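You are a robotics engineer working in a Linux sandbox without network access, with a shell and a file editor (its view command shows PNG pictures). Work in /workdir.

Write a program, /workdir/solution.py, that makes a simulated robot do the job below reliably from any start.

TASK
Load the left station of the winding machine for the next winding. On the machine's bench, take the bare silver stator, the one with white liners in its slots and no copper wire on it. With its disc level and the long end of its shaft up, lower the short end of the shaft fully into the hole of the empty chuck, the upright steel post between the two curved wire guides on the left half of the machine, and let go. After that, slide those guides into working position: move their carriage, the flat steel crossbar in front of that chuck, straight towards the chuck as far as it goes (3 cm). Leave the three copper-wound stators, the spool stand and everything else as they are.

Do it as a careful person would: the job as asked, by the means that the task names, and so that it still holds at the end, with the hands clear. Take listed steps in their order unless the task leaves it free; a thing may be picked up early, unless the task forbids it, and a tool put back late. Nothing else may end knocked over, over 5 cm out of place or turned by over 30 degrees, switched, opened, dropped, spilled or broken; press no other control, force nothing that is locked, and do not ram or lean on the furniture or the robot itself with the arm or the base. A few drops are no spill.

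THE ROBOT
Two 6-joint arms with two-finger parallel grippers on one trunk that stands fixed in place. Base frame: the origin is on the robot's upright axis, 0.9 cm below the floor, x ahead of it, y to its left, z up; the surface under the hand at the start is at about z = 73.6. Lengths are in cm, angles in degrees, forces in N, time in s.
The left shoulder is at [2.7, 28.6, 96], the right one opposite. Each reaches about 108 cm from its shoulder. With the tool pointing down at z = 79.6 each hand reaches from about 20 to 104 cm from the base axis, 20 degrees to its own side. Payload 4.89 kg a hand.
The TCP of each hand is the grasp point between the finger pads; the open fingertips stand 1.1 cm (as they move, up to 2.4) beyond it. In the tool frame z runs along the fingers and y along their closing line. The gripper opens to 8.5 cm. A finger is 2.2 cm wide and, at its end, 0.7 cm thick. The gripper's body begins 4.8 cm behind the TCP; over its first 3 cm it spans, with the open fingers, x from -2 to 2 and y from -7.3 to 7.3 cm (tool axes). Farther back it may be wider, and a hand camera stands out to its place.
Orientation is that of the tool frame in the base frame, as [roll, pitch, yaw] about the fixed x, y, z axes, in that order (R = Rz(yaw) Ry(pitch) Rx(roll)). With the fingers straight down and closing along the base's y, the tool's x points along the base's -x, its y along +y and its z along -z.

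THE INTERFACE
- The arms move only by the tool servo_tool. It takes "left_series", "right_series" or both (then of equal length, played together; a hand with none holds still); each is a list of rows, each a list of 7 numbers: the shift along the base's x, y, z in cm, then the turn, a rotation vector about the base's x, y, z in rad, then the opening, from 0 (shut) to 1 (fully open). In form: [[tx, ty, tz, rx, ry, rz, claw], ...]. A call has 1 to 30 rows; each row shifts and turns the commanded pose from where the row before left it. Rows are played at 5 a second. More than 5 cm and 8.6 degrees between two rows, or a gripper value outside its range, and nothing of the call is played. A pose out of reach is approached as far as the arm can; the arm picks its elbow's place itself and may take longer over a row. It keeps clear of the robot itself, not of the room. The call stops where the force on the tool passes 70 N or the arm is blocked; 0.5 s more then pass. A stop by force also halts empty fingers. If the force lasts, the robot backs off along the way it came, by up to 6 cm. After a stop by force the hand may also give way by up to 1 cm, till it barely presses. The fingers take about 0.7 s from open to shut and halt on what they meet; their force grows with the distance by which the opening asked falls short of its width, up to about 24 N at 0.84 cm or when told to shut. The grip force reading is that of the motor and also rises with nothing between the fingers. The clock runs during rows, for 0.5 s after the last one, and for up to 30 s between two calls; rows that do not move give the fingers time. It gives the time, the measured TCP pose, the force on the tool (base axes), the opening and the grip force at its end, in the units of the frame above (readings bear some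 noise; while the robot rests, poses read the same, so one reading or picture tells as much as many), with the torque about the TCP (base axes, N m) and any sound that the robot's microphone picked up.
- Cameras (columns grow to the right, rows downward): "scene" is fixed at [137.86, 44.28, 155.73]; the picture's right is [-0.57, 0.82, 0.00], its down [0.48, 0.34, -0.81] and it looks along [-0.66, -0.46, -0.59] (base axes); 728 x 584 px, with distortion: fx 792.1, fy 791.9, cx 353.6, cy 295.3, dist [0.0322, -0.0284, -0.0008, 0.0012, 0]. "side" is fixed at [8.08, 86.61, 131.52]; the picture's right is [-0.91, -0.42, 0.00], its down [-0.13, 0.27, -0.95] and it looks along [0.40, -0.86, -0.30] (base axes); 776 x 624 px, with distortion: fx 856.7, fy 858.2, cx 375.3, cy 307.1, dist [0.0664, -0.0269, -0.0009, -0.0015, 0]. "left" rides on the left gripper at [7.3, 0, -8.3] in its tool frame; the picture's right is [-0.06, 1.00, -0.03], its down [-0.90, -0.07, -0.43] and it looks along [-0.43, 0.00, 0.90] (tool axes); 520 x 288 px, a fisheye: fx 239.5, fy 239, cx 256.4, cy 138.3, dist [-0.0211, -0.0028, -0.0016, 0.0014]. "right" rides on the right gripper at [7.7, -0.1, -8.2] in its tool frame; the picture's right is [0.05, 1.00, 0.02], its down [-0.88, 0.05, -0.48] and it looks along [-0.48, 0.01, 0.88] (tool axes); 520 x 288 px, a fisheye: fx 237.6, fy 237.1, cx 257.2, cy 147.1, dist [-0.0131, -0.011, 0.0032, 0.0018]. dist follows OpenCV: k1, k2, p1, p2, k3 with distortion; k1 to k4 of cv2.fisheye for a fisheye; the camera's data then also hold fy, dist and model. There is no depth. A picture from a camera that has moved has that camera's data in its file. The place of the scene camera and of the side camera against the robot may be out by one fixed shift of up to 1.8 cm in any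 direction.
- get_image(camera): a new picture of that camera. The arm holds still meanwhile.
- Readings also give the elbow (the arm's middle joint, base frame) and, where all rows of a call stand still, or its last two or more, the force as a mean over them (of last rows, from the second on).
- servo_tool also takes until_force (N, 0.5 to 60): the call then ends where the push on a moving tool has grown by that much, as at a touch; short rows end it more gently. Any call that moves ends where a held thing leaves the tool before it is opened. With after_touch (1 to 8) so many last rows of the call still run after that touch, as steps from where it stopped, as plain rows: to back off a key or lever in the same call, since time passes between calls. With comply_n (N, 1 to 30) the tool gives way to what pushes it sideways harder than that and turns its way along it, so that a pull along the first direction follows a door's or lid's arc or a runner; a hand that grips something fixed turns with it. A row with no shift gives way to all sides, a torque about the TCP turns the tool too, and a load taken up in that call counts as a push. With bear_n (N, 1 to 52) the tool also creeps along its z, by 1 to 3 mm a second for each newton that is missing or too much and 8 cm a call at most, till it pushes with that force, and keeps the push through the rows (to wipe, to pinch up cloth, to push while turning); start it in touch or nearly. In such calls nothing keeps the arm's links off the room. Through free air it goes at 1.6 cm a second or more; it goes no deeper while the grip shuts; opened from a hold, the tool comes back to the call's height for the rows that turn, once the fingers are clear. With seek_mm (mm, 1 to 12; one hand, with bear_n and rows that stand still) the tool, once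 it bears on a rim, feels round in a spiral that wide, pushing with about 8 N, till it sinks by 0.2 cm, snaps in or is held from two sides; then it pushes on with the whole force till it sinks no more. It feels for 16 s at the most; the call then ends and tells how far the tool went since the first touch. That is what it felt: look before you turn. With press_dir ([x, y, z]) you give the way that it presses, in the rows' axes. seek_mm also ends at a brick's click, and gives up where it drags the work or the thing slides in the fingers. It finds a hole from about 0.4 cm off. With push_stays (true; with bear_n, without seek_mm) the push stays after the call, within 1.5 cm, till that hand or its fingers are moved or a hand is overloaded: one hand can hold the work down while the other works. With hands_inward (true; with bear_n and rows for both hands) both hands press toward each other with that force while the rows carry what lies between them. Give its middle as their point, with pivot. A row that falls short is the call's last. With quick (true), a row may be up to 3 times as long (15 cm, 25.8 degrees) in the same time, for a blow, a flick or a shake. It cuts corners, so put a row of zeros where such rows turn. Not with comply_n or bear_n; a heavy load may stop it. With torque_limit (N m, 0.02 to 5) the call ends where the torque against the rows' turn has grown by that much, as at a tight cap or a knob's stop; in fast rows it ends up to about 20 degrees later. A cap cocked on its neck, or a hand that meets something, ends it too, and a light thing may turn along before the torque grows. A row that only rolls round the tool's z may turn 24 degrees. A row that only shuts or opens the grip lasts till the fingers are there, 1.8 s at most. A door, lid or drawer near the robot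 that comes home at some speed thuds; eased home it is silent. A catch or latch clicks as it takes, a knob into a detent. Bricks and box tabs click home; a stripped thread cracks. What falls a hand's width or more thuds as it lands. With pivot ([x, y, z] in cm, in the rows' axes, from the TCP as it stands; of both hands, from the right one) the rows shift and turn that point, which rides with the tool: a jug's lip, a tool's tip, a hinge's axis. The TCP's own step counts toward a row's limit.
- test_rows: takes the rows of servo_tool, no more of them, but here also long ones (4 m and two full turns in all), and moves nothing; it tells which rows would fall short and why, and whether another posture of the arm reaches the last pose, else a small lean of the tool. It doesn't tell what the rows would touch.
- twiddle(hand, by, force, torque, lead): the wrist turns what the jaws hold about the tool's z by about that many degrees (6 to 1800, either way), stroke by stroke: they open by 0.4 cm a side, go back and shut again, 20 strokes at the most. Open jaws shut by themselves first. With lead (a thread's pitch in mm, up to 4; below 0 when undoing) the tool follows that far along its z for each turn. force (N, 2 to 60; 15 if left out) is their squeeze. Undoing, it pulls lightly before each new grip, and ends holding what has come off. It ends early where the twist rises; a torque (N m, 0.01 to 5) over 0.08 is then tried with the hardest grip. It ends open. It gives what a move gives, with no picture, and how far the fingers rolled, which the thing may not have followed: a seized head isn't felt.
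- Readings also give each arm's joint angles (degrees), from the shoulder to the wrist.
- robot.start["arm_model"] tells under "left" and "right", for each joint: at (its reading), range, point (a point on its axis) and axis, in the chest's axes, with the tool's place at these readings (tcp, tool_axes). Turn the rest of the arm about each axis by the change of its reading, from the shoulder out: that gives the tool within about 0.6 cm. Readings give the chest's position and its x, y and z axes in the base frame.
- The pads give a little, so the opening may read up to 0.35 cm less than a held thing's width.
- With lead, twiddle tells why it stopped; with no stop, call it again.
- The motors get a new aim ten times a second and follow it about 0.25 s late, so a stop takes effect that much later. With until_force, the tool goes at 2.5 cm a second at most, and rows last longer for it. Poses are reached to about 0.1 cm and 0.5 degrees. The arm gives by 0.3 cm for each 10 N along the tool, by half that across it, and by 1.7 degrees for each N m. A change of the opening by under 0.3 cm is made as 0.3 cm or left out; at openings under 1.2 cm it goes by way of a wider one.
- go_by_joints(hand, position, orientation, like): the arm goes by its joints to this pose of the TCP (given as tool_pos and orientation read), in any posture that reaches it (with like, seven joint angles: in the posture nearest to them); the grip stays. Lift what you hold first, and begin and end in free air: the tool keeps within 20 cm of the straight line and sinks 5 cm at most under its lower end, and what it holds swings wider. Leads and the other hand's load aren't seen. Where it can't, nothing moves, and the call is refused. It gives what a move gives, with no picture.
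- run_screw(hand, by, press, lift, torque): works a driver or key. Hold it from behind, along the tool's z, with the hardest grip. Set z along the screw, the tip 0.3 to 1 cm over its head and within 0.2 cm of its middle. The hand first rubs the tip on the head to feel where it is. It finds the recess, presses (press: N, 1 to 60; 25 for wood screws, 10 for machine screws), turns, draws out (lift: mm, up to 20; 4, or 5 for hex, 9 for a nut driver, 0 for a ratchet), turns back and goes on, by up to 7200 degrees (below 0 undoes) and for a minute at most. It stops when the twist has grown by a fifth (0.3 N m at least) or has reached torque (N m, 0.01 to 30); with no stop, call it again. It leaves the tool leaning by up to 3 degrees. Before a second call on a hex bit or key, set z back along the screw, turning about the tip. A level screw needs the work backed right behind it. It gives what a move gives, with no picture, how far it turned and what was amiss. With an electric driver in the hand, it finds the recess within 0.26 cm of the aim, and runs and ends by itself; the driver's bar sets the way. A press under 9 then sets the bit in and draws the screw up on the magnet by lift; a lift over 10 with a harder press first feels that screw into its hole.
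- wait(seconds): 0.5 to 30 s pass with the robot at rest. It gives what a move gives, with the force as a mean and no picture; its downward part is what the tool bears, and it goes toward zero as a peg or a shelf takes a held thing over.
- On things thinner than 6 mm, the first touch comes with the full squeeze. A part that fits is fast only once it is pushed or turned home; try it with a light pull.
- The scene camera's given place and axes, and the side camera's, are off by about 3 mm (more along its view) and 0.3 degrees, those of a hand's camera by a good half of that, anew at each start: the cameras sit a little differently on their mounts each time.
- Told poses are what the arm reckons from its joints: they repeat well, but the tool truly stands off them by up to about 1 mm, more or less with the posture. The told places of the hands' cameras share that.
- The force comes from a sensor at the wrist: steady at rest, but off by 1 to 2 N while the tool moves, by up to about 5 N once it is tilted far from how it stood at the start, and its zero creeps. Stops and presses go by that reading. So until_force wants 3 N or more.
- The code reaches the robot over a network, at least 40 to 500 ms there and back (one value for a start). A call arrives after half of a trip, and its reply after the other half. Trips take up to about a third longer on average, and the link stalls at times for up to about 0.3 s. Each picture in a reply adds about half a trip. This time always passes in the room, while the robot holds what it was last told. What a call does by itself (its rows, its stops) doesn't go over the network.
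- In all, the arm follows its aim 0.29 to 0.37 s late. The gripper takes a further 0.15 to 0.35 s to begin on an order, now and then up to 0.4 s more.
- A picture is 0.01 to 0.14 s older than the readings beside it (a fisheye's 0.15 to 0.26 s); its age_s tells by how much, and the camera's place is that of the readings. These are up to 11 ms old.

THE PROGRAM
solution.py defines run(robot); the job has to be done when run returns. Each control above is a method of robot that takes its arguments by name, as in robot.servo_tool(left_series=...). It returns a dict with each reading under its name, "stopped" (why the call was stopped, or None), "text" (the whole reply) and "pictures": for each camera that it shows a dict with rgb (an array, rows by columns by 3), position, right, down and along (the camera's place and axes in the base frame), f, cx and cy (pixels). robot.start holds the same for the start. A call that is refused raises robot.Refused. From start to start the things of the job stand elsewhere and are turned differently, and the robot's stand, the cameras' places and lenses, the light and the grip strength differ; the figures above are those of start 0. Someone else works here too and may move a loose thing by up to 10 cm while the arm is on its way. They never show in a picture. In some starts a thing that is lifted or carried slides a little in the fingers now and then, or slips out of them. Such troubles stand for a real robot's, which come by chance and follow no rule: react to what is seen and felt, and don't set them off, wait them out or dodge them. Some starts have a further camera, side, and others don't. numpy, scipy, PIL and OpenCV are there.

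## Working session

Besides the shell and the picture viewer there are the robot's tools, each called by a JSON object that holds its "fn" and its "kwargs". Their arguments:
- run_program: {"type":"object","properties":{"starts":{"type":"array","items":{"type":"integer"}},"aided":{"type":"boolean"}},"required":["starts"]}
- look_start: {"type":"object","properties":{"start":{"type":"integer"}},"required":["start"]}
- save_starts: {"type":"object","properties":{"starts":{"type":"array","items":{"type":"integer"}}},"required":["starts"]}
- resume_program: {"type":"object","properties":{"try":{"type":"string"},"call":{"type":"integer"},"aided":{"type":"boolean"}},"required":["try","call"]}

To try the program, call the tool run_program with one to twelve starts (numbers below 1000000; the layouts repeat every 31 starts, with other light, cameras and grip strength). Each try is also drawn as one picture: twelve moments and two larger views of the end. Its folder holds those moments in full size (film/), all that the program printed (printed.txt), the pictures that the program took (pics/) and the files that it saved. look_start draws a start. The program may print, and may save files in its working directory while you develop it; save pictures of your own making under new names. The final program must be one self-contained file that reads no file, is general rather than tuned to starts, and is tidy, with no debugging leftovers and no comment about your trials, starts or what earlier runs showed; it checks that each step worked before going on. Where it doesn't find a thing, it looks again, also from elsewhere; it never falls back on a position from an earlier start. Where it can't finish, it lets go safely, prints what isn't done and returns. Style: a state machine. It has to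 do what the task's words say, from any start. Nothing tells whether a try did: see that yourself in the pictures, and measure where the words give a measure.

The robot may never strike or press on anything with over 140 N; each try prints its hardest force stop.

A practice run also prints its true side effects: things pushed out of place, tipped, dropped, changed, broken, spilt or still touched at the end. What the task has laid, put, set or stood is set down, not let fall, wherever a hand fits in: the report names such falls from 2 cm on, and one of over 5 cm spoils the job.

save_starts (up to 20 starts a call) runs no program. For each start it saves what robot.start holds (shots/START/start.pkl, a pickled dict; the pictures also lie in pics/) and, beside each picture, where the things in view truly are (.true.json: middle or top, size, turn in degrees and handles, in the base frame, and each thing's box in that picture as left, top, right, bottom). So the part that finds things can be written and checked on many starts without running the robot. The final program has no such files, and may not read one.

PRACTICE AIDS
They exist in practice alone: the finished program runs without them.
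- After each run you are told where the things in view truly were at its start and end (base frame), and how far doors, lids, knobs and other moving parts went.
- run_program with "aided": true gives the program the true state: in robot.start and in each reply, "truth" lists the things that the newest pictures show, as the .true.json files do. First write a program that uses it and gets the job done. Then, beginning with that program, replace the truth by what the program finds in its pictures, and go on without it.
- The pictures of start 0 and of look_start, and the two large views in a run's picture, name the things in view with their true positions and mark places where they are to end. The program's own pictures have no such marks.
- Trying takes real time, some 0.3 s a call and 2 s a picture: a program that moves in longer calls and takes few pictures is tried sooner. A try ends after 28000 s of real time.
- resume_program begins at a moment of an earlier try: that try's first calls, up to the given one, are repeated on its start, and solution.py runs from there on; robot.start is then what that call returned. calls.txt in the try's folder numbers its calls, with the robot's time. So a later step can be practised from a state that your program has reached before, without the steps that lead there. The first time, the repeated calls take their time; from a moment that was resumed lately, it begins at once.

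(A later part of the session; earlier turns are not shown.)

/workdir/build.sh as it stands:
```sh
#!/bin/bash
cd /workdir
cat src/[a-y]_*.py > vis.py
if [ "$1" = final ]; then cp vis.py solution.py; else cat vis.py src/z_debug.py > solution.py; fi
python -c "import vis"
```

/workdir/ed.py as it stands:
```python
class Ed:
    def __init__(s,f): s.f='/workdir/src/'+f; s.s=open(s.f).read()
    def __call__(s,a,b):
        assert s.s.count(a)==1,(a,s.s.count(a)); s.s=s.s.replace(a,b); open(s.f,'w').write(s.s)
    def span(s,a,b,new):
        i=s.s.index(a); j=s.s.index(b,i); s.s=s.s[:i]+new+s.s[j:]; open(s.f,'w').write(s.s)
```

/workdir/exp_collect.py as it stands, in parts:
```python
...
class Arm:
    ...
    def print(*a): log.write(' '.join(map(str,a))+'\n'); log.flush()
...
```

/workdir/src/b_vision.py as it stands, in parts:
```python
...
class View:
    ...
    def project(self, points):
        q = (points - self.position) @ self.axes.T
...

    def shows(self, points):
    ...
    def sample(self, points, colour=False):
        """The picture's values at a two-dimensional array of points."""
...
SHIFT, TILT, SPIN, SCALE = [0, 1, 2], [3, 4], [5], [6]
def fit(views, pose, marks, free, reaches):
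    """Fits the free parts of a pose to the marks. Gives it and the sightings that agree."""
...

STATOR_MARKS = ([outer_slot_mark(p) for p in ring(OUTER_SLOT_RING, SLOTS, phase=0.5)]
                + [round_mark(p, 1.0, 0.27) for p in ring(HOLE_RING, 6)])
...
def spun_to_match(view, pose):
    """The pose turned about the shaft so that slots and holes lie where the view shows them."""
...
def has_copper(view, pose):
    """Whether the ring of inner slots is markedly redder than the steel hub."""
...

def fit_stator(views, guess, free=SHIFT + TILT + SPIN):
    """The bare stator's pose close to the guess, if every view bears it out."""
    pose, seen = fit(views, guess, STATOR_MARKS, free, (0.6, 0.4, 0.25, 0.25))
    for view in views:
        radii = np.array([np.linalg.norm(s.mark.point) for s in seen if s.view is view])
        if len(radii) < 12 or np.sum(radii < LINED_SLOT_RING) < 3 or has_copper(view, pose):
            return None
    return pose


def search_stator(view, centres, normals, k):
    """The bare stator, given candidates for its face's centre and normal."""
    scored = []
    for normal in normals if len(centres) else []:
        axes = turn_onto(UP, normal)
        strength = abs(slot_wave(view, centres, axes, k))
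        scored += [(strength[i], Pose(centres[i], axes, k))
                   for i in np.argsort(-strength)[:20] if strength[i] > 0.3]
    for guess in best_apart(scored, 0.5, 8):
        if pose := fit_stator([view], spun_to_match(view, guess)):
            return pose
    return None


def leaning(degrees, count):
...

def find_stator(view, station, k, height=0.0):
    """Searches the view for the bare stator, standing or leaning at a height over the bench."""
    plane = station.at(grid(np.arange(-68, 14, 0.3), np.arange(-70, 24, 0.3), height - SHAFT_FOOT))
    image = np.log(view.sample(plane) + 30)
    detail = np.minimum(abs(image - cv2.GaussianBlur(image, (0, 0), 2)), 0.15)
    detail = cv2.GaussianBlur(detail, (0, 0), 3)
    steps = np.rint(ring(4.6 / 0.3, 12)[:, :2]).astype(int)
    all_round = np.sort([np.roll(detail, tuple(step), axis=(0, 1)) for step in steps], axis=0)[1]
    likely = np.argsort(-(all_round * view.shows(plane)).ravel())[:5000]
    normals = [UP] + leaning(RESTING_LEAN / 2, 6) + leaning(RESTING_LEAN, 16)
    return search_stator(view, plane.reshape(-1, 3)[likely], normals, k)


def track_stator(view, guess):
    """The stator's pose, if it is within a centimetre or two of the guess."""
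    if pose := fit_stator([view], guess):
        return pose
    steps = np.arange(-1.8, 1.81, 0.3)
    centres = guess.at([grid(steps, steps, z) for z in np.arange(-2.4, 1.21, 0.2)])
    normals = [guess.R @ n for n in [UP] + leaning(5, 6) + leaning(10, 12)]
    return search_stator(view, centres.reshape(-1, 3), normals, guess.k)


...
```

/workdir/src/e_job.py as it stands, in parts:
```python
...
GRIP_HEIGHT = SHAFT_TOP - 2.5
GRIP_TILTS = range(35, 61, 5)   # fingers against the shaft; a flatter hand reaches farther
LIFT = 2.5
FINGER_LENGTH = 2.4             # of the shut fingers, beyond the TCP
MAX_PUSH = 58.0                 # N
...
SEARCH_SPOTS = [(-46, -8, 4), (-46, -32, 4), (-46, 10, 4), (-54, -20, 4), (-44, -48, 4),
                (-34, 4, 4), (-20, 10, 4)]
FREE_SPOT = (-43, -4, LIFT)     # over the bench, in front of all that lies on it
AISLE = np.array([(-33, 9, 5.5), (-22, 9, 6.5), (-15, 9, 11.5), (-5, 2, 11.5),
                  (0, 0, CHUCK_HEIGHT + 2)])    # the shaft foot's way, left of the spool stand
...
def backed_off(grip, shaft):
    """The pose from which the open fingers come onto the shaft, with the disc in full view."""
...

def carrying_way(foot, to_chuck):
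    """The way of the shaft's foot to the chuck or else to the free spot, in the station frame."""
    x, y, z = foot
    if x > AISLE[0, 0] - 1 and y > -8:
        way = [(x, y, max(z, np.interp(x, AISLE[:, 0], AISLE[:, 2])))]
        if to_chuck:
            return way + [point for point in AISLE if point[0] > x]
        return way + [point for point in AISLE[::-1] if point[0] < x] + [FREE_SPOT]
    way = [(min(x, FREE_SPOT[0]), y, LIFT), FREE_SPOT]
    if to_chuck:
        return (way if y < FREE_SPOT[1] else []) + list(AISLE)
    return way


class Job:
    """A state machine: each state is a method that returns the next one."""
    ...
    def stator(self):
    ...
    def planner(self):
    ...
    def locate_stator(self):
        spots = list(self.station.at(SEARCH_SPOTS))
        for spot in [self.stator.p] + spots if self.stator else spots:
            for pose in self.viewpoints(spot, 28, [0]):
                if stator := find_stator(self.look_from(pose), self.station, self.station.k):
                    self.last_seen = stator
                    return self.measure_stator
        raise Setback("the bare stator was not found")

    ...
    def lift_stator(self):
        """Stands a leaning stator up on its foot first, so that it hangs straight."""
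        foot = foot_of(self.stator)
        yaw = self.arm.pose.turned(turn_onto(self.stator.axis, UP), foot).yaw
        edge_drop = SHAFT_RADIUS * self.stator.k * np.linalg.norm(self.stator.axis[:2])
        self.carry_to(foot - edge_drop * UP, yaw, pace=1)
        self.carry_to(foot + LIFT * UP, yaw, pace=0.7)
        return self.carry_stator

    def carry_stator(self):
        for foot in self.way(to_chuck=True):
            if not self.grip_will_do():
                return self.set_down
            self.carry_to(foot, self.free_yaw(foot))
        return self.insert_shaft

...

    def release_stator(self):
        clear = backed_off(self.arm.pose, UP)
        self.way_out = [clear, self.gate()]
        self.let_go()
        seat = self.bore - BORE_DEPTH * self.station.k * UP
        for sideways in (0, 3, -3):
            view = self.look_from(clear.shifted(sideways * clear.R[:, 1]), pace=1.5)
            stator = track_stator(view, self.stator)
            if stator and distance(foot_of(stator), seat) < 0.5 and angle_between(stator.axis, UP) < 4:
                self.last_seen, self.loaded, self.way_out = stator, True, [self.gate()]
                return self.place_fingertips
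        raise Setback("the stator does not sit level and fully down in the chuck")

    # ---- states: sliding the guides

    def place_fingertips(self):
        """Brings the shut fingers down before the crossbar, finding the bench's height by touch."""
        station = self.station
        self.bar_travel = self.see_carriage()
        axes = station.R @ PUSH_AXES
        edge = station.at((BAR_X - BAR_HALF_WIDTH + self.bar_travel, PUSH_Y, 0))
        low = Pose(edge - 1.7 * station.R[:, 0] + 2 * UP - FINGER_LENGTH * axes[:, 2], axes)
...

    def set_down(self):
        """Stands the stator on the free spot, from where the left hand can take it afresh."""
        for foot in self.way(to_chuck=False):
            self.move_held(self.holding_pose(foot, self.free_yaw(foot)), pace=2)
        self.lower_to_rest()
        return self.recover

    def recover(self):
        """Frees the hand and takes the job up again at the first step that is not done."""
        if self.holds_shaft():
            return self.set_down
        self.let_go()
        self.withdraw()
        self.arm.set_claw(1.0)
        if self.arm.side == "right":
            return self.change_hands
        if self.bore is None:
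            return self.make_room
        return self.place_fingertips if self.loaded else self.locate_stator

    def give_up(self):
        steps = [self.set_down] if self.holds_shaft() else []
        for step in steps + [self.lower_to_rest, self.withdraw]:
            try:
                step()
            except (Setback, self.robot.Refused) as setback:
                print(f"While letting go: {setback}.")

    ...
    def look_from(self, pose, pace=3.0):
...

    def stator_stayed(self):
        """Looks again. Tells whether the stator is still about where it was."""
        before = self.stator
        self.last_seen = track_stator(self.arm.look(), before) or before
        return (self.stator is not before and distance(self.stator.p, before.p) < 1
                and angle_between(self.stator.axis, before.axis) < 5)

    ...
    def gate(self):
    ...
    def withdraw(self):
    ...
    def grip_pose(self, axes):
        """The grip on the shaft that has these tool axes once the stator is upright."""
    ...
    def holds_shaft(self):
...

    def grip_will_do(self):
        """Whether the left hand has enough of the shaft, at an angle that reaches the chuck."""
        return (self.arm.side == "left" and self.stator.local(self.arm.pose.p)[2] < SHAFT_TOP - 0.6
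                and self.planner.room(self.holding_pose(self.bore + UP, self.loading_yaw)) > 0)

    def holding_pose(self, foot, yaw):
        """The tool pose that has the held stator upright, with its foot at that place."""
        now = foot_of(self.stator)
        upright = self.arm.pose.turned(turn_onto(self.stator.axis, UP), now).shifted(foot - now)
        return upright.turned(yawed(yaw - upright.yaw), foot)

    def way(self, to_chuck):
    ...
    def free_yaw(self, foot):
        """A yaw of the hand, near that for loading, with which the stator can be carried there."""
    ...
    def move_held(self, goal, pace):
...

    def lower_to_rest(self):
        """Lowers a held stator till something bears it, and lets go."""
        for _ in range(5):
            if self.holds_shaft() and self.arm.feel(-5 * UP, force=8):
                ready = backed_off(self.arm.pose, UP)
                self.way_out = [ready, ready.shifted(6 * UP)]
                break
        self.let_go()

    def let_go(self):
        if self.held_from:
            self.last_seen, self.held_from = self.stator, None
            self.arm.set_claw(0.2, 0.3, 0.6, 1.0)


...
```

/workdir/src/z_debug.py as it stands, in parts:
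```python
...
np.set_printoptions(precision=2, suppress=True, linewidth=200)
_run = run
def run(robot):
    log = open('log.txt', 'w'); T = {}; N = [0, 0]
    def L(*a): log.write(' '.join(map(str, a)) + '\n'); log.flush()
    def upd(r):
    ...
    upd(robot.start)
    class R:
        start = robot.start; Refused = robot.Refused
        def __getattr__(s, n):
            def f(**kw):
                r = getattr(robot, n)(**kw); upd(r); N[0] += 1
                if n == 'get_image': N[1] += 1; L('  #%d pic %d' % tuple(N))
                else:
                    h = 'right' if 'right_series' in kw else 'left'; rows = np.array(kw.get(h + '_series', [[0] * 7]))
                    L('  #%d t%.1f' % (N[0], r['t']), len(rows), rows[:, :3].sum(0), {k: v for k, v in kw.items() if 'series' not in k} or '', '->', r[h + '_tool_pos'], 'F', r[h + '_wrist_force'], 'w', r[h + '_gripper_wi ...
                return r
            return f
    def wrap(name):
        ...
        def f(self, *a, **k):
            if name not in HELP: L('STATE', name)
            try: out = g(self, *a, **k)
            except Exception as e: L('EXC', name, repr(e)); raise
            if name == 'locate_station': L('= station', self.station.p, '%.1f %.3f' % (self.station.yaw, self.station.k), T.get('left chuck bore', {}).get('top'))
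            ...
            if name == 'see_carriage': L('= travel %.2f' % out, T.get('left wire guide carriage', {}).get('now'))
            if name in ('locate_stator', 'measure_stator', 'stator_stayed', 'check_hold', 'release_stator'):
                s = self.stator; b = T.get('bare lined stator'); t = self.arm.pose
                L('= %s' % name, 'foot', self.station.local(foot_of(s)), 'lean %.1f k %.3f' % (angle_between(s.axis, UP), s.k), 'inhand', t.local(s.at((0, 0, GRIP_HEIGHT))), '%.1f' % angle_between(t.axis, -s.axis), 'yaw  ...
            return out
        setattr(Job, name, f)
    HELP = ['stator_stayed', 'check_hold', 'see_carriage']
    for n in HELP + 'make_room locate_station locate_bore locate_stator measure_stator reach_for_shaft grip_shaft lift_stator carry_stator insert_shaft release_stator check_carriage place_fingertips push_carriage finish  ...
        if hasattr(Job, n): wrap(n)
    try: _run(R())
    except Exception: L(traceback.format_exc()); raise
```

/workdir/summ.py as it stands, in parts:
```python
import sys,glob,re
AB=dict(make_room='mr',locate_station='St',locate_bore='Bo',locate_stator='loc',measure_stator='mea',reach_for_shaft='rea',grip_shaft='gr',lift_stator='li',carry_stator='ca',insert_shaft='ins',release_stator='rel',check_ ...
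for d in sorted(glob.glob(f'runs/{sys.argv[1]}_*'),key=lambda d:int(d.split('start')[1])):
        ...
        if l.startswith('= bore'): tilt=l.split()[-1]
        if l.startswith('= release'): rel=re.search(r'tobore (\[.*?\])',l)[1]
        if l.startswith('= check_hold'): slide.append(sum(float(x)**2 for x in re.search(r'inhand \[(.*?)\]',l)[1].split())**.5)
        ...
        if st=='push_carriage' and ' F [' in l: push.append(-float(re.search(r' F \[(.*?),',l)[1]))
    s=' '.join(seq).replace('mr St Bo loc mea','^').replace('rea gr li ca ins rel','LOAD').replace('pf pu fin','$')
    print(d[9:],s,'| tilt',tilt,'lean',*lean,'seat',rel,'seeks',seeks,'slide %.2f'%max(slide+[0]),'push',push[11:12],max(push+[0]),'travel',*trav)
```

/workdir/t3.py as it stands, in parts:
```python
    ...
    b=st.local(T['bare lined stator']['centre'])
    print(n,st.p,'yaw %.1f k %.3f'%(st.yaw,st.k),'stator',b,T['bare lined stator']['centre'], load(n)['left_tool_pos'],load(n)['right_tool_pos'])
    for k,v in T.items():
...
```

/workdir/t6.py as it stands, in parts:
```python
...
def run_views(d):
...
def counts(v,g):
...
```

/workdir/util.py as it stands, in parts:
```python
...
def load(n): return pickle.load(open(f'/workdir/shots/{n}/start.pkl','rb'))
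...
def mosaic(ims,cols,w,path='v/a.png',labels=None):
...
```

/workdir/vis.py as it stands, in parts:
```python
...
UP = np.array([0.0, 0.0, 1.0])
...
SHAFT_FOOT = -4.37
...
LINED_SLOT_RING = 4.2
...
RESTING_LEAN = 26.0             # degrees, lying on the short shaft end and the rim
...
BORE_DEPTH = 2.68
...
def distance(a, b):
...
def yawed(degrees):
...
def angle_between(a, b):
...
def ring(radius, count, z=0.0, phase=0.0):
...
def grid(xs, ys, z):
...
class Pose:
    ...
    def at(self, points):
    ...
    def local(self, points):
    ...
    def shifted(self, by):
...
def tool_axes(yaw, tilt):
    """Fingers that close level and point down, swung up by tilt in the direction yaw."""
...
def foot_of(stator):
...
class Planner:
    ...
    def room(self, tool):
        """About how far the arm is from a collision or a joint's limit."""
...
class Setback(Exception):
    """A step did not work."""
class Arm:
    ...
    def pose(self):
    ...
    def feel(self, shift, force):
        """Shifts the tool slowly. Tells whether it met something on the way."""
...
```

```bash
cd /workdir && python - <<'E'
from ed import Ed
e=Ed('b_vision.py')
e('''        radii = np.array([np.linalg.norm(s.mark.point) for s in seen if s.view is view])
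        if len(radii) < 12 or np.sum(radii < LINED_SLOT_RING) < 3 or has_copper(view, pose):
''','''        is_slot = [np.linalg.norm(s.mark.point) > LINED_SLOT_RING for s in seen if s.view is view]
        if (sum(is_slot) < 11 and len(is_slot) < 13) or has_copper(view, pose):
''')
e=Ed('e_job.py')
e("[(-33, 9, 5.5),","[(-33, 5.5, 5),")
e('''def carrying_way(''','''def in_aisle(foot):
    return foot[0] > AISLE[0, 0] - 1 and foot[1] > -8


def carrying_way(''')
e("    if x > AISLE[0, 0] - 1 and y > -8:","    if in_aisle(foot):")
e('''        return self.carry_stator
''','''        loading = self.holding_pose(self.bore + UP, self.loading_yaw)
        if self.arm.side == "left" and self.planner.room(loading) > 0:
            return self.carry_stator
        return self.bring_to_free_spot
''')
e('''            if not self.grip_will_do():
                return self.set_down
''','''            slid = self.stator.local(self.arm.pose.p)[2] - GRIP_HEIGHT
            if slid > MAX_SLIDE and not in_aisle(self.station.local(foot_of(self.stator))):
                return self.set_down
''')
e("LIFT = 2.5\n","MAX_SLIDE = 1.3                 # along the shaft, before the grip is renewed\nLIFT = 2.5\n")
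e.span("    def grip_will_do","    def holding_pose","")
e.span("    def set_down","    def recover",'''    def bring_to_free_spot(self):
        """Takes the stator to where the left hand can grip it afresh."""
        for foot in self.way(to_chuck=False):
            self.move_held(self.holding_pose(foot, self.free_yaw(foot)), pace=2)
        return self.set_down

    def set_down(self):
        """Lowers the stator till something bears it, and lets go."""
        for _ in range(5):
            if self.holds_shaft() and self.arm.feel(-5 * UP, force=8):
                ready = backed_off(self.arm.pose, UP)
                self.way_out = [ready, ready.shifted(6 * UP)]
                break
        self.let_go()
        return self.recover

''')
e('''        if self.holds_shaft():
            return self.set_down''','''        if self.holds_shaft():
            return self.bring_to_free_spot''')
e('''[self.set_down] if self.holds_shaft() else []
        for step in steps + [self.lower_to_rest, self.withdraw]:''','''[self.bring_to_free_spot] if self.holds_shaft() else []
        for step in steps + [self.set_down, self.withdraw]:''')
e.span("    def lower_to_rest","    def let_go","")
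e.span("    def release_stator","    # ---- states: sliding",'''    def release_stator(self):
        self.way_out = [backed_off(self.arm.pose, UP)]
        self.let_go()
        self.withdraw()
        return self.check_seat

    def check_seat(self):
        clear = backed_off(self.grip_pose(tool_axes(self.loading_yaw, self.grip_tilt)), UP)
        self.way_out = [self.gate()]
        for offset in ((0, 0, 0), (-3, 3, 0), (-3, -2, 0)):
            view = self.look_from(clear.shifted(yawed(self.loading_yaw) @ offset), pace=1.5)
            if stator := track_stator(view, self.stator):
                self.last_seen = stator
                self.loaded = self.off_seat() < 0.4 and angle_between(stator.axis, UP) < 4
                return self.place_fingertips if self.loaded else self.reach_for_shaft
        raise Setback("the stator was not seen in the chuck")

''')
e('''        self.last_seen = stator
        return self.reach_for_shaft''','''        self.last_seen = stator
        return self.check_seat if self.off_seat() < 1.2 else self.reach_for_shaft''')
e('''    def stator_stayed(self):''','''    def off_seat(self):
        return distance(foot_of(self.stator), self.bore - BORE_DEPTH * self.station.k * UP)

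    def stator_stayed(self):''')
e('''                if stator := find_stator(self.look_from(pose), self.station, self.station.k):
''','''                if stator := find_stator(self.look_from(pose), self.station):
''')
e=Ed('b_vision.py')
e.span("def find_stator","def track_stator",'''def likely_centres(view, plane):
    """The points of a level grid that have fine detail all round them, as the slots give."""
    image = np.log(view.sample(plane) + 30)
    detail = np.minimum(abs(image - cv2.GaussianBlur(image, (0, 0), 2)), 0.15)
    detail = cv2.GaussianBlur(detail, (0, 0), 3)
    steps = np.rint(ring(4.6 / SEARCH_STEP, 12)[:, :2]).astype(int)
    all_round = np.sort([np.roll(detail, tuple(step), axis=(0, 1)) for step in steps], axis=0)[1]
    return plane.reshape(-1, 3)[np.argsort(-(all_round * view.shows(plane)).ravel())[:5000]]


def find_stator(view, station):
    """Searches the view for the bare stator, standing or leaning on the bench or on low things."""
    xs, ys = np.arange(-68, 14, SEARCH_STEP), np.arange(-70, 24, SEARCH_STEP)
    normals = [UP] + leaning(RESTING_LEAN / 2, 6) + leaning(RESTING_LEAN, 16) + leaning(40, 20)
    for height in (0, 2.3, 4.6, 7):
        centres = likely_centres(view, station.at(grid(xs, ys, height - SHAFT_FOOT)))
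        if pose := search_stator(view, centres, normals, station.k):
            return pose
    return None


''')
e("STATOR_MARKS = (","SEARCH_STEP = 0.3\nSTATOR_MARKS = (")
e("np.arange(-1.8, 1.81, 0.3)","np.arange(-1.8, 1.81, SEARCH_STEP)")
E
./build.sh; cat > t7.py <<'E'
from t6 import *
ims=[];labs=[]
for d in ('007_start6','008_start17','008_start19','008_start15','008_start13','006_start0'):
    st,V=run_views('runs/'+d)
    for i,state,f,tcp in [x for x in V if x[1] in('locate_stator','measure_stator')][-4:-2]:
        v=view(f); steps=np.arange(-2.5,2.5,.25)
        c=st.at([grid(steps-20.3,steps-34.2,z) for z in (3.8,4.2,4.6)]).reshape(-1,3)
        strict=vis.fit_stator; vis.fit_stator=lambda vs,g:(fit(vs,g,STATOR_MARKS,SHIFT+TILT+SPIN,(.6,.4,.25,.25))[0])
        g=search_stator(v,c,leaning(26,32),st.k); vis.fit_stator=strict
        b=find_stator(v,st)
        def col(g): return np.median(v.sample(g.at([ring(r,64) for r in (1.4,2.5)]),True).reshape(-1,3),0).round()
        print(d,state[:3],'rusty',g and (counts(v,g),bool(has_copper(v,g)),col(g)),'bare',col(b))
        uv=v.project(b.at(ring(7,30))).astype(np.int32); cv2.fillPoly(v.rgb,[uv],(40,40,40)); v.grey=v.rgb.mean(2)
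        r=find_stator(v,st)
        if r: print('   FALSE',st.local(r.p))
        if state[0]=='l': ims.append(v.rgb.astype(np.uint8))
mosaic(ims[:4],2,520)
E
python t7.py
```

```text
007_start6 loc rusty ('6+3', True, array([45., 42., 35.], dtype=float32)) bare [120. 120. 111.]
007_start6 mea rusty ('15+5', True, array([83., 74., 59.], dtype=float32)) bare [125. 126. 117.]
008_start17 loc rusty ('9+4', True, array([79., 69., 62.], dtype=float32)) bare [117. 114. 115.]
008_start17 mea rusty ('15+6', True, array([69., 59., 52.], dtype=float32)) bare [107. 104. 105.]
008_start19 loc rusty ('9+3', True, array([58., 51., 48.], dtype=float32)) bare [204. 197. 193.]
008_start19 mea rusty ('16+6', True, array([81., 68., 55.], dtype=float32)) bare [185. 177. 169.]
008_start15 loc rusty ('9+3', True, array([64., 56., 45.], dtype=float32)) bare [176. 177. 159.]
008_start15 mea rusty ('12+6', True, array([78., 67., 52.], dtype=float32)) bare [183. 183. 165.]
   FALSE [-21.05  -7.79   9.69]
008_start13 loc rusty ('5+3', True, array([71., 59., 51.], dtype=float32)) bare [232. 220. 226.]
   FALSE [-20.83  -7.62   9.85]
008_start13 mea rusty None bare [173. 163. 166.]
006_start0 loc rusty ('9+4', True, array([100.,  85.,  65.], dtype=float32)) bare [188. 187. 169.]
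006_start0 mea rusty ('0+0', False, array([70., 68., 61.], dtype=float32)) bare [194. 193. 176.]
```

View /workdir/v/a.png

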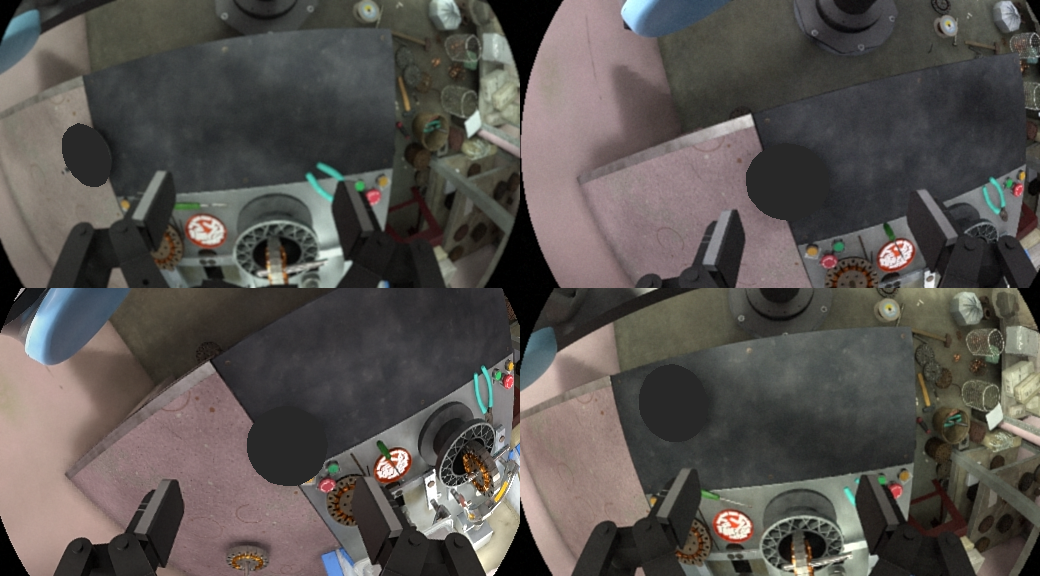

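```bash
cd /workdir && python - <<'E'
from ed import Ed
e=Ed('b_vision.py')
e.span("def fit_stator","def search_stator",'''def fit_stator(views, guess, free=SHIFT + TILT + SPIN, least_holes=0):
    """The bare stator's pose close to the guess, if every view bears it out."""
    pose, seen = fit(views, guess, STATOR_MARKS, free, (0.6, 0.4, 0.25, 0.25))
    for view in views:
        radii = np.array([np.linalg.norm(s.mark.point) for s in seen if s.view is view])
        slots, holes = np.sum(radii > LINED_SLOT_RING), np.sum(radii < LINED_SLOT_RING)
        if slots + holes / 2 < 11 or holes < least_holes or has_copper(view, pose):
            return None
    return pose


''')
e("fit_stator([view], spun_to_match(view, guess)):","fit_stator([view], spun_to_match(view, guess), least_holes=3):")
e("np.arange(-70, 24, SEARCH_STEP)","np.arange(-100, 24, SEARCH_STEP)")
e=Ed('e_job.py')
e("(-34, 4, 4), (-20, 10, 4)]","(-46, -68, 4), (-46, -88, 4), (-34, 4, 4), (-20, 10, 4)]")
e('''        raise Setback("the bare stator was not found")''','''        if self.arm.side == "left":
            return self.change_hands
        raise Setback("the bare stator was not found")''')
e=Ed('z_debug.py')
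e("    class R:\n","    test = TESTS.get(round(robot.start['left_tool_pos'][0], 2), ''); L('TEST', test); S = {'state': None, 'leg': 0}\n    class R:\n")
e("_run = run\n","_run = run\nTESTS = {}\n")
e('''                r = getattr(robot, n)(**kw); upd(r); N[0] += 1
''','''                drop = False
                if n == 'servo_tool' and S['state'] == 'carry_stator' and test.startswith('drop'):
                    S['leg'] += 1; drop = S['leg'] == int(test[4:])
                    if drop: kw['left_series'] = kw['left_series'][:len(kw['left_series']) // 2] + [[0] * 6 + [c] for c in (.3, .3, .3, .3, 0, 0, 0)]
                r = getattr(robot, n)(**kw); upd(r); N[0] += 1
                if drop: r['stopped'] = 'TEST DROP'
''')
e("if name not in HELP: L('STATE', name)","if name not in HELP: L('STATE', name); S['state'] = name")
e("set_down turn_over","set_down bring_to_free_spot check_seat")
e("'check_hold', 'release_stator'):\n","'check_hold', 'check_seat') and self.stator:\n")
e("    try: _run(R())",'''    if test == 'right':
        pg = Job.plan_grip
        def plan(self):
            Job.plan_grip = pg
        Job.plan_grip = plan
    try: _run(R())''')
E
cat > settest.py <<'E'
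import sys,re
from util import load
T={round(load(int(a.split('=')[0]))['left_tool_pos'][0],2):a.split('=')[1] for a in sys.argv[1:]}
s=open('src/z_debug.py').read(); open('src/z_debug.py','w').write(re.sub(r'TESTS = .*','TESTS = '+repr(T),s))
E
sed -i "s/'= release'/'= check_seat'/; s/check_carriage='cc'/check_seat='cs'/; s/ins rel'/ins rel cs'/" summ.py
python settest.py 6=right 5=drop1 13=drop2; ./build.sh; python t7.py | grep -c FALSE
```

```text
0Traceback (most recent call last):
  File "/workdir/t7.py", line 9, in <module>
    g=search_stator(v,c,leaning(26,32),st.k); vis.fit_stator=strict
  File "/workdir/vis.py", line 304, in search_stator
    if pose := fit_stator([view], spun_to_match(view, guess), least_holes=3):
               ~~~~~~~~~~^^^^^^^^^^^^^^^^^^^^^^^^^^^^^^^^^^^^^^^^^^^^^^^^^^^
TypeError: <lambda>() got an unexpected keyword argument 'least_holes'
```

{"fn": "run_program", "kwargs": {"starts": [5,6,13], "aided": true}}

```text
start 5: the program ran to its end; ended at 289 s after 143 calls; force stops 0; side effects: none; picture: runs/009_start5/film.png
truly, at the start (base frame, cm): bare lined stator middle [45.1, -2.3, 76.5], turned -13.0 degrees; left chuck bore top [89.5, -4.6, 74.9], turned -92.0 degrees; left wire guide carriage middle [86.1, -4.6, 76.2], slid to 0.0 (shut 0.0, open 2.8); slot liner middle [84.6, -32.3, 89.6], turned -92.0 degrees; slot liner middle [84.7, -37.1, 89.6], turned -104.0 degrees; slot liner middle [84.5, -26.7, 89.6], turned -96.0 degrees; slot liner middle [87.0, -32.5, 89.6], turned -72.0 degrees; slot liner middle [87.1, -37.3, 89.6], turned -77.0 degrees; slot liner middle [84.3, -22.2, 89.6], turned -78.0 degrees; slot liner middle [86.9, -26.7, 89.6], turned -98.0 degrees; slot liner clump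 middle [87.2, -35.4, 87.9], turned -88.0 degrees; slot liner middle [89.4, -32.5, 89.6], turned -96.0 degrees; slot liner middle [89.5, -37.3, 89.6], turned -103.0 degrees; slot liner clump middle [86.9, -24.9, 87.9], turned -88.0 degrees; slot liner middle [86.7, -21.7, 89.6], turned -72.0 degrees; slot liner middle [89.3, -26.6, 89.6], turned -103.0 degrees
truly, at the end (base frame, cm): bare lined stator middle [89.6, -4.6, 80.9], turned 27.0 degrees; left chuck bore top [89.5, -4.6, 74.9], turned -92.0 degrees; left wire guide carriage middle [88.9, -4.7, 76.2], slid to 2.79 (shut 0.0, open 2.8); wound stator middle [69.1, -9.1, 83.7], turned 130.0 degrees; left emergency stop head middle [64.9, 9.0, 72.8], turned to -0.0 degrees (shut 0.0, open 45.0); left emergency stop middle [64.9, 9.0, 72.4], slid to -0.0 (shut 0.0, open 0.5); cutting pliers middle [66.8, 2.2, 71.1], turned 38.0 degrees; cutting pliers handle middle [65.6, 3.8, 71.1], turned to -0.0 degrees (shut 0.0, open -28.0); left start button middle [62.4, 6.3, 71.5], slid to -0.0 (shut 0.0, open 0.4); left pause button middle [62.5, 11.7, 71.5], slid to -0.0 (shut 0.0, open 0.4); grey spool stand middle [69.2, -11.6, 75.2], turned -92.0 degrees; left chuck screw middle [87.4, -4.6, 76.0], turned to 0.0 degrees (shut 0.0, open 360.0); slot liner middle [84.3, -22.2, 89.6], turned -78.0 degrees; left chuck middle [89.5, -4.6, 75.3], turned to -0.0 degrees (shut 0.0, open 360.0); slot liner middle [86.7, -21.7, 89.6], turned -72.0 degrees; slot liner middle [89.1, -21.8, 89.6], turned -89.0 degrees
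truly, parts that move: left wire guide carriage slides from 0 (shut) to 28 (open) mm: 0 at the start, 0 to 27.9 on the way, 27.9 at the end; left emergency stop head turns from 0 (shut) to 45 (open) degrees: -0 at the start, -0 to -0 on the way, -0 at the end; left emergency stop slides from 0 (shut) to 5 (open) mm: -0 at the start, -0 to -0 on the way, -0 at the end; left pause button slides from 0 (shut) to 4 (open) mm: -0 at the start, -0 to -0 on the way, -0 at the end; left start button slides from 0 (shut) to 4 (open) mm: -0 at the start, -0 to -0 on the way, -0 at the end; cutting pliers handle turns from 0 (shut) to -28 (open) degrees: -0 at the start, -0 to -0 on the way, -0 at the end; left more key slides from 0 (shut) to 3 (open) mm: -0 at the start, -0 to -0 on the way, -0 at the end; left chuck screw turns from 0 (shut) to 360 (open) degrees: 0 at the start, 0 to 0 on the way, 0 at the end
Done.

start 6: the program ran to its end; ended at 306 s after 147 calls; force stops 0; side effects: none; picture: runs/009_start6/film.png
truly, at the start (base frame, cm): bare lined stator middle [45.2, -42.1, 77.7], turned -4.0 degrees; left chuck bore top [85.1, 3.4, 76.1], turned -88.0 degrees; left wire guide carriage middle [81.7, 3.2, 77.4], slid to 0.0 (shut 0.0, open 2.8); right emergency stop head middle [60.9, -34.6, 74.0], turned to -0.0 degrees (shut 0.0, open 45.0); rusty wound stator middle [66.5, -30.9, 77.4], turned -156.0 degrees; right emergency stop middle [60.9, -34.6, 73.6], slid to -0.0 (shut 0.0, open 0.5); right start button middle [58.4, -32.1, 72.7], slid to -0.0 (shut 0.0, open 0.4); slot liner middle [83.0, -29.1, 90.7], turned -100.0 degrees; right pause button middle [58.2, -37.5, 72.7], slid to -0.0 (shut 0.0, open 0.4); slot liner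 middle [82.5, -24.6, 90.7], turned -88.0 degrees; small green screwdriver middle [58.8, -19.2, 72.5], turned 90.0 degrees; long hex key middle [62.9, -28.1, 72.0], turned -171.0 degrees; slot liner middle [82.0, -19.4, 90.7], turned -92.0 degrees; slot liner middle [85.2, -29.1, 90.7], turned -73.0 degrees; slot liner middle [84.8, -24.6, 90.7], turned -68.0 degrees; slot liner clump middle [85.1, -27.3, 89.0], turned -85.0 degrees
truly, at the end (base frame, cm): bare lined stator middle [85.1, 3.4, 82.1], turned 66.0 degrees; left chuck bore top [85.1, 3.4, 76.1], turned -88.0 degrees; left wire guide carriage middle [84.5, 3.3, 77.4], slid to 2.81 (shut 0.0, open 2.8); wound stator middle [64.9, -2.5, 85.0], turned 134.0 degrees; left emergency stop head middle [59.4, 15.4, 74.0], turned to -0.0 degrees (shut 0.0, open 45.0); left emergency stop middle [59.4, 15.4, 73.6], slid to -0.0 (shut 0.0, open 0.5); left start button middle [57.1, 12.5, 72.7], slid to -0.0 (shut 0.0, open 0.4); cutting pliers middle [59.6, 8.5, 72.3], turned 44.0 degrees; cutting pliers handle middle [58.3, 10.0, 72.2], turned to -0.0 degrees (shut 0.0, open -28.0); left pause button middle [56.8, 17.9, 72.7], slid to -0.0 (shut 0.0, open 0.4); grey spool stand middle [65.1, -5.0, 76.4], turned -88.0 degrees; left chuck screw middle [83.0, 3.3, 77.2], turned to 0.0 degrees (shut 0.0, open 360.0); left chuck middle [85.1, 3.4, 76.5], turned to 0.0 degrees (shut 0.0, open 360.0); slot liner middle [81.6, -15.2, 90.7], turned -74.0 degrees; slot liner middle [83.8, -14.6, 90.7], turned -68.0 degrees; slot liner middle [86.1, -14.6, 90.7], turned -85.0 degrees
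truly, parts that move: left wire guide carriage slides from 0 (shut) to 28 (open) mm: 0 at the start, 0 to 28.1 on the way, 28.1 at the end; right emergency stop head turns from 0 (shut) to 45 (open) degrees: -0 at the start, -0 to -0 on the way, -0 at the end; right emergency stop slides from 0 (shut) to 5 (open) mm: -0 at the start, -0 to -0 on the way, -0 at the end; right start button slides from 0 (shut) to 4 (open) mm: -0 at the start, -0 to -0 on the way, -0 at the end; right pause button slides from 0 (shut) to 4 (open) mm: -0 at the start, -0 to -0 on the way, -0 at the end; left emergency stop head turns from 0 (shut) to 45 (open) degrees: -0 at the start, -0 to -0 on the way, -0 at the end; left emergency stop slides from 0 (shut) to 5 (open) mm: -0 at the start, -0 to -0 on the way, -0 at the end; left pause button slides from 0 (shut) to 4 (open) mm: -0 at the start, -0 to -0 on the way, -0 at the end
Done.

start 13: the program ran to its end; ended at 267 s after 130 calls; force stops 0; side effects: none; picture: runs/009_start13/film.png
truly, at the start (base frame, cm): bare lined stator middle [37.5, -15.6, 77.4], turned -149.0 degrees; left chuck bore top [89.1, -8.4, 75.8], turned -94.0 degrees; left wire guide carriage middle [85.6, -8.2, 77.1], slid to 0.0 (shut 0.0, open 2.8); wound stator middle [68.5, -12.0, 84.6], turned 128.0 degrees; slot liner middle [83.1, -35.8, 90.5], turned -95.0 degrees; slot liner middle [83.1, -30.1, 90.5], turned -98.0 degrees; slot liner middle [83.2, -25.7, 90.5], turned -80.0 degrees; slot liner middle [83.0, -40.5, 90.5], turned -106.0 degrees; slot liner middle [85.6, -30.2, 90.5], turned -100.0 degrees; rusty wound stator middle [67.1, -40.2, 77.1], turned -163.0 degrees; slot liner middle [85.5, -36.0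, 90.5], turned -75.0 degrees; small green screwdriver middle [55.4, -30.0, 72.2], turned 45.0 degrees; right emergency stop head middle [61.2, -43.2, 73.7], turned to -0.0 degrees (shut 0.0, open 45.0); slot liner middle [85.6, -25.3, 90.5], turned -74.0 degrees; slot liner middle [85.4, -40.8, 90.5], turned -79.0 degrees; right start button middle [59.0, -40.5, 72.4], slid to -0.0 (shut 0.0, open 0.4)
truly, at the end (base frame, cm): bare lined stator middle [89.0, -8.4, 81.8], turned -102.0 degrees; left chuck bore top [89.1, -8.4, 75.8], turned -94.0 degrees; left wire guide carriage middle [88.4, -8.3, 77.1], slid to 2.78 (shut 0.0, open 2.8); wound stator middle [68.4, -12.3, 84.4], turned 103.0 degrees; left emergency stop head middle [65.0, 6.2, 73.7], turned to -0.0 degrees (shut 0.0, open 45.0); left emergency stop middle [65.0, 6.2, 73.3], slid to -0.0 (shut 0.0, open 0.5); cutting pliers handle middle [68.6, 0.0, 72.0], turned to -0.0 degrees (shut 0.0, open -28.0); cutting pliers middle [68.5, -2.0, 72.0], turned -3.0 degrees; left start button middle [62.4, 3.6, 72.4], slid to -0.0 (shut 0.0, open 0.4); left pause button middle [62.7, 9.0, 72.4], slid to -0.0 (shut 0.0, open 0.4); grey spool stand middle [68.6, -14.9, 76.1], turned -93.0 degrees; left chuck screw middle [87.0, -8.2, 76.9], turned to 0.0 degrees (shut 0.0, open 360.0); left chuck middle [89.0, -8.4, 76.2], turned to -0.0 degrees (shut 0.0, open 360.0); slot liner middle [83.2, -25.7, 90.5], turned -80.0 degrees; slot liner middle [85.6, -25.3, 90.5], turned -74.0 degrees; slot liner middle [88.0, -25.5, 90.5], turned -91.0 degrees
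truly, parts that move: left wire guide carriage slides from 0 (shut) to 28 (open) mm: 0 at the start, 0 to 27.8 on the way, 27.8 at the end; right emergency stop head turns from 0 (shut) to 45 (open) degrees: -0 at the start, -0 to -0 on the way, -0 at the end; right start button slides from 0 (shut) to 4 (open) mm: -0 at the start, -0 to -0 on the way, -0 at the end; left pause button slides from 0 (shut) to 4 (open) mm: -0 at the start, -0 to -0 on the way, -0 at the end; left emergency stop head turns from 0 (shut) to 45 (open) degrees: -0 at the start, -0 to -0 on the way, -0 at the end; left emergency stop slides from 0 (shut) to 5 (open) mm: -0 at the start, -0 to 1.8 on the way, -0 at the end; left start button slides from 0 (shut) to 4 (open) mm: -0 at the start, -0 to -0 on the way, -0 at the end; cutting pliers handle turns from 0 (shut) to -28 (open) degrees: -0 at the start, -0 to -0 on the way, -0 at the end
Done.
```

```bash
cd /workdir && python summ.py 009
```

```text
start5 ^ rea loc mea rea gr li ca !the arm was stopped (TEST DROP)')! RECOVER BRING_TO_FREE_SPOT SET_DOWN RECOVER loc mea LOAD $ | tilt 35 lean 0.3 0.4 0.4 seat [ 0.    0.03 -2.58] seeks 1 slide 0.16 push [20.6] 36.0 travel 0.12 3.02
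start6 ^ rea CHANGE_HANDS mr loc mea rea gr li BRING_TO_FREE_SPOT SET_DOWN RECOVER CHANGE_HANDS mr loc mea LOAD $ | tilt 35 lean 0.1 0.2 0.2 seat [-0.07  0.05 -2.53] seeks 0 slide 0.12 push [9.6] 24.8 travel 0.00 2.96
start13 ^ rea loc mea rea gr li ca !the arm was stopped (TEST DROP)')! RECOVER loc mea LOAD $ | tilt 35 lean 0.1 0.1 26.4 seat [-0.05  0.03 -2.52] seeks 0 slide 0.11 push [6.1] 17.7 travel 0.03 3.01
```

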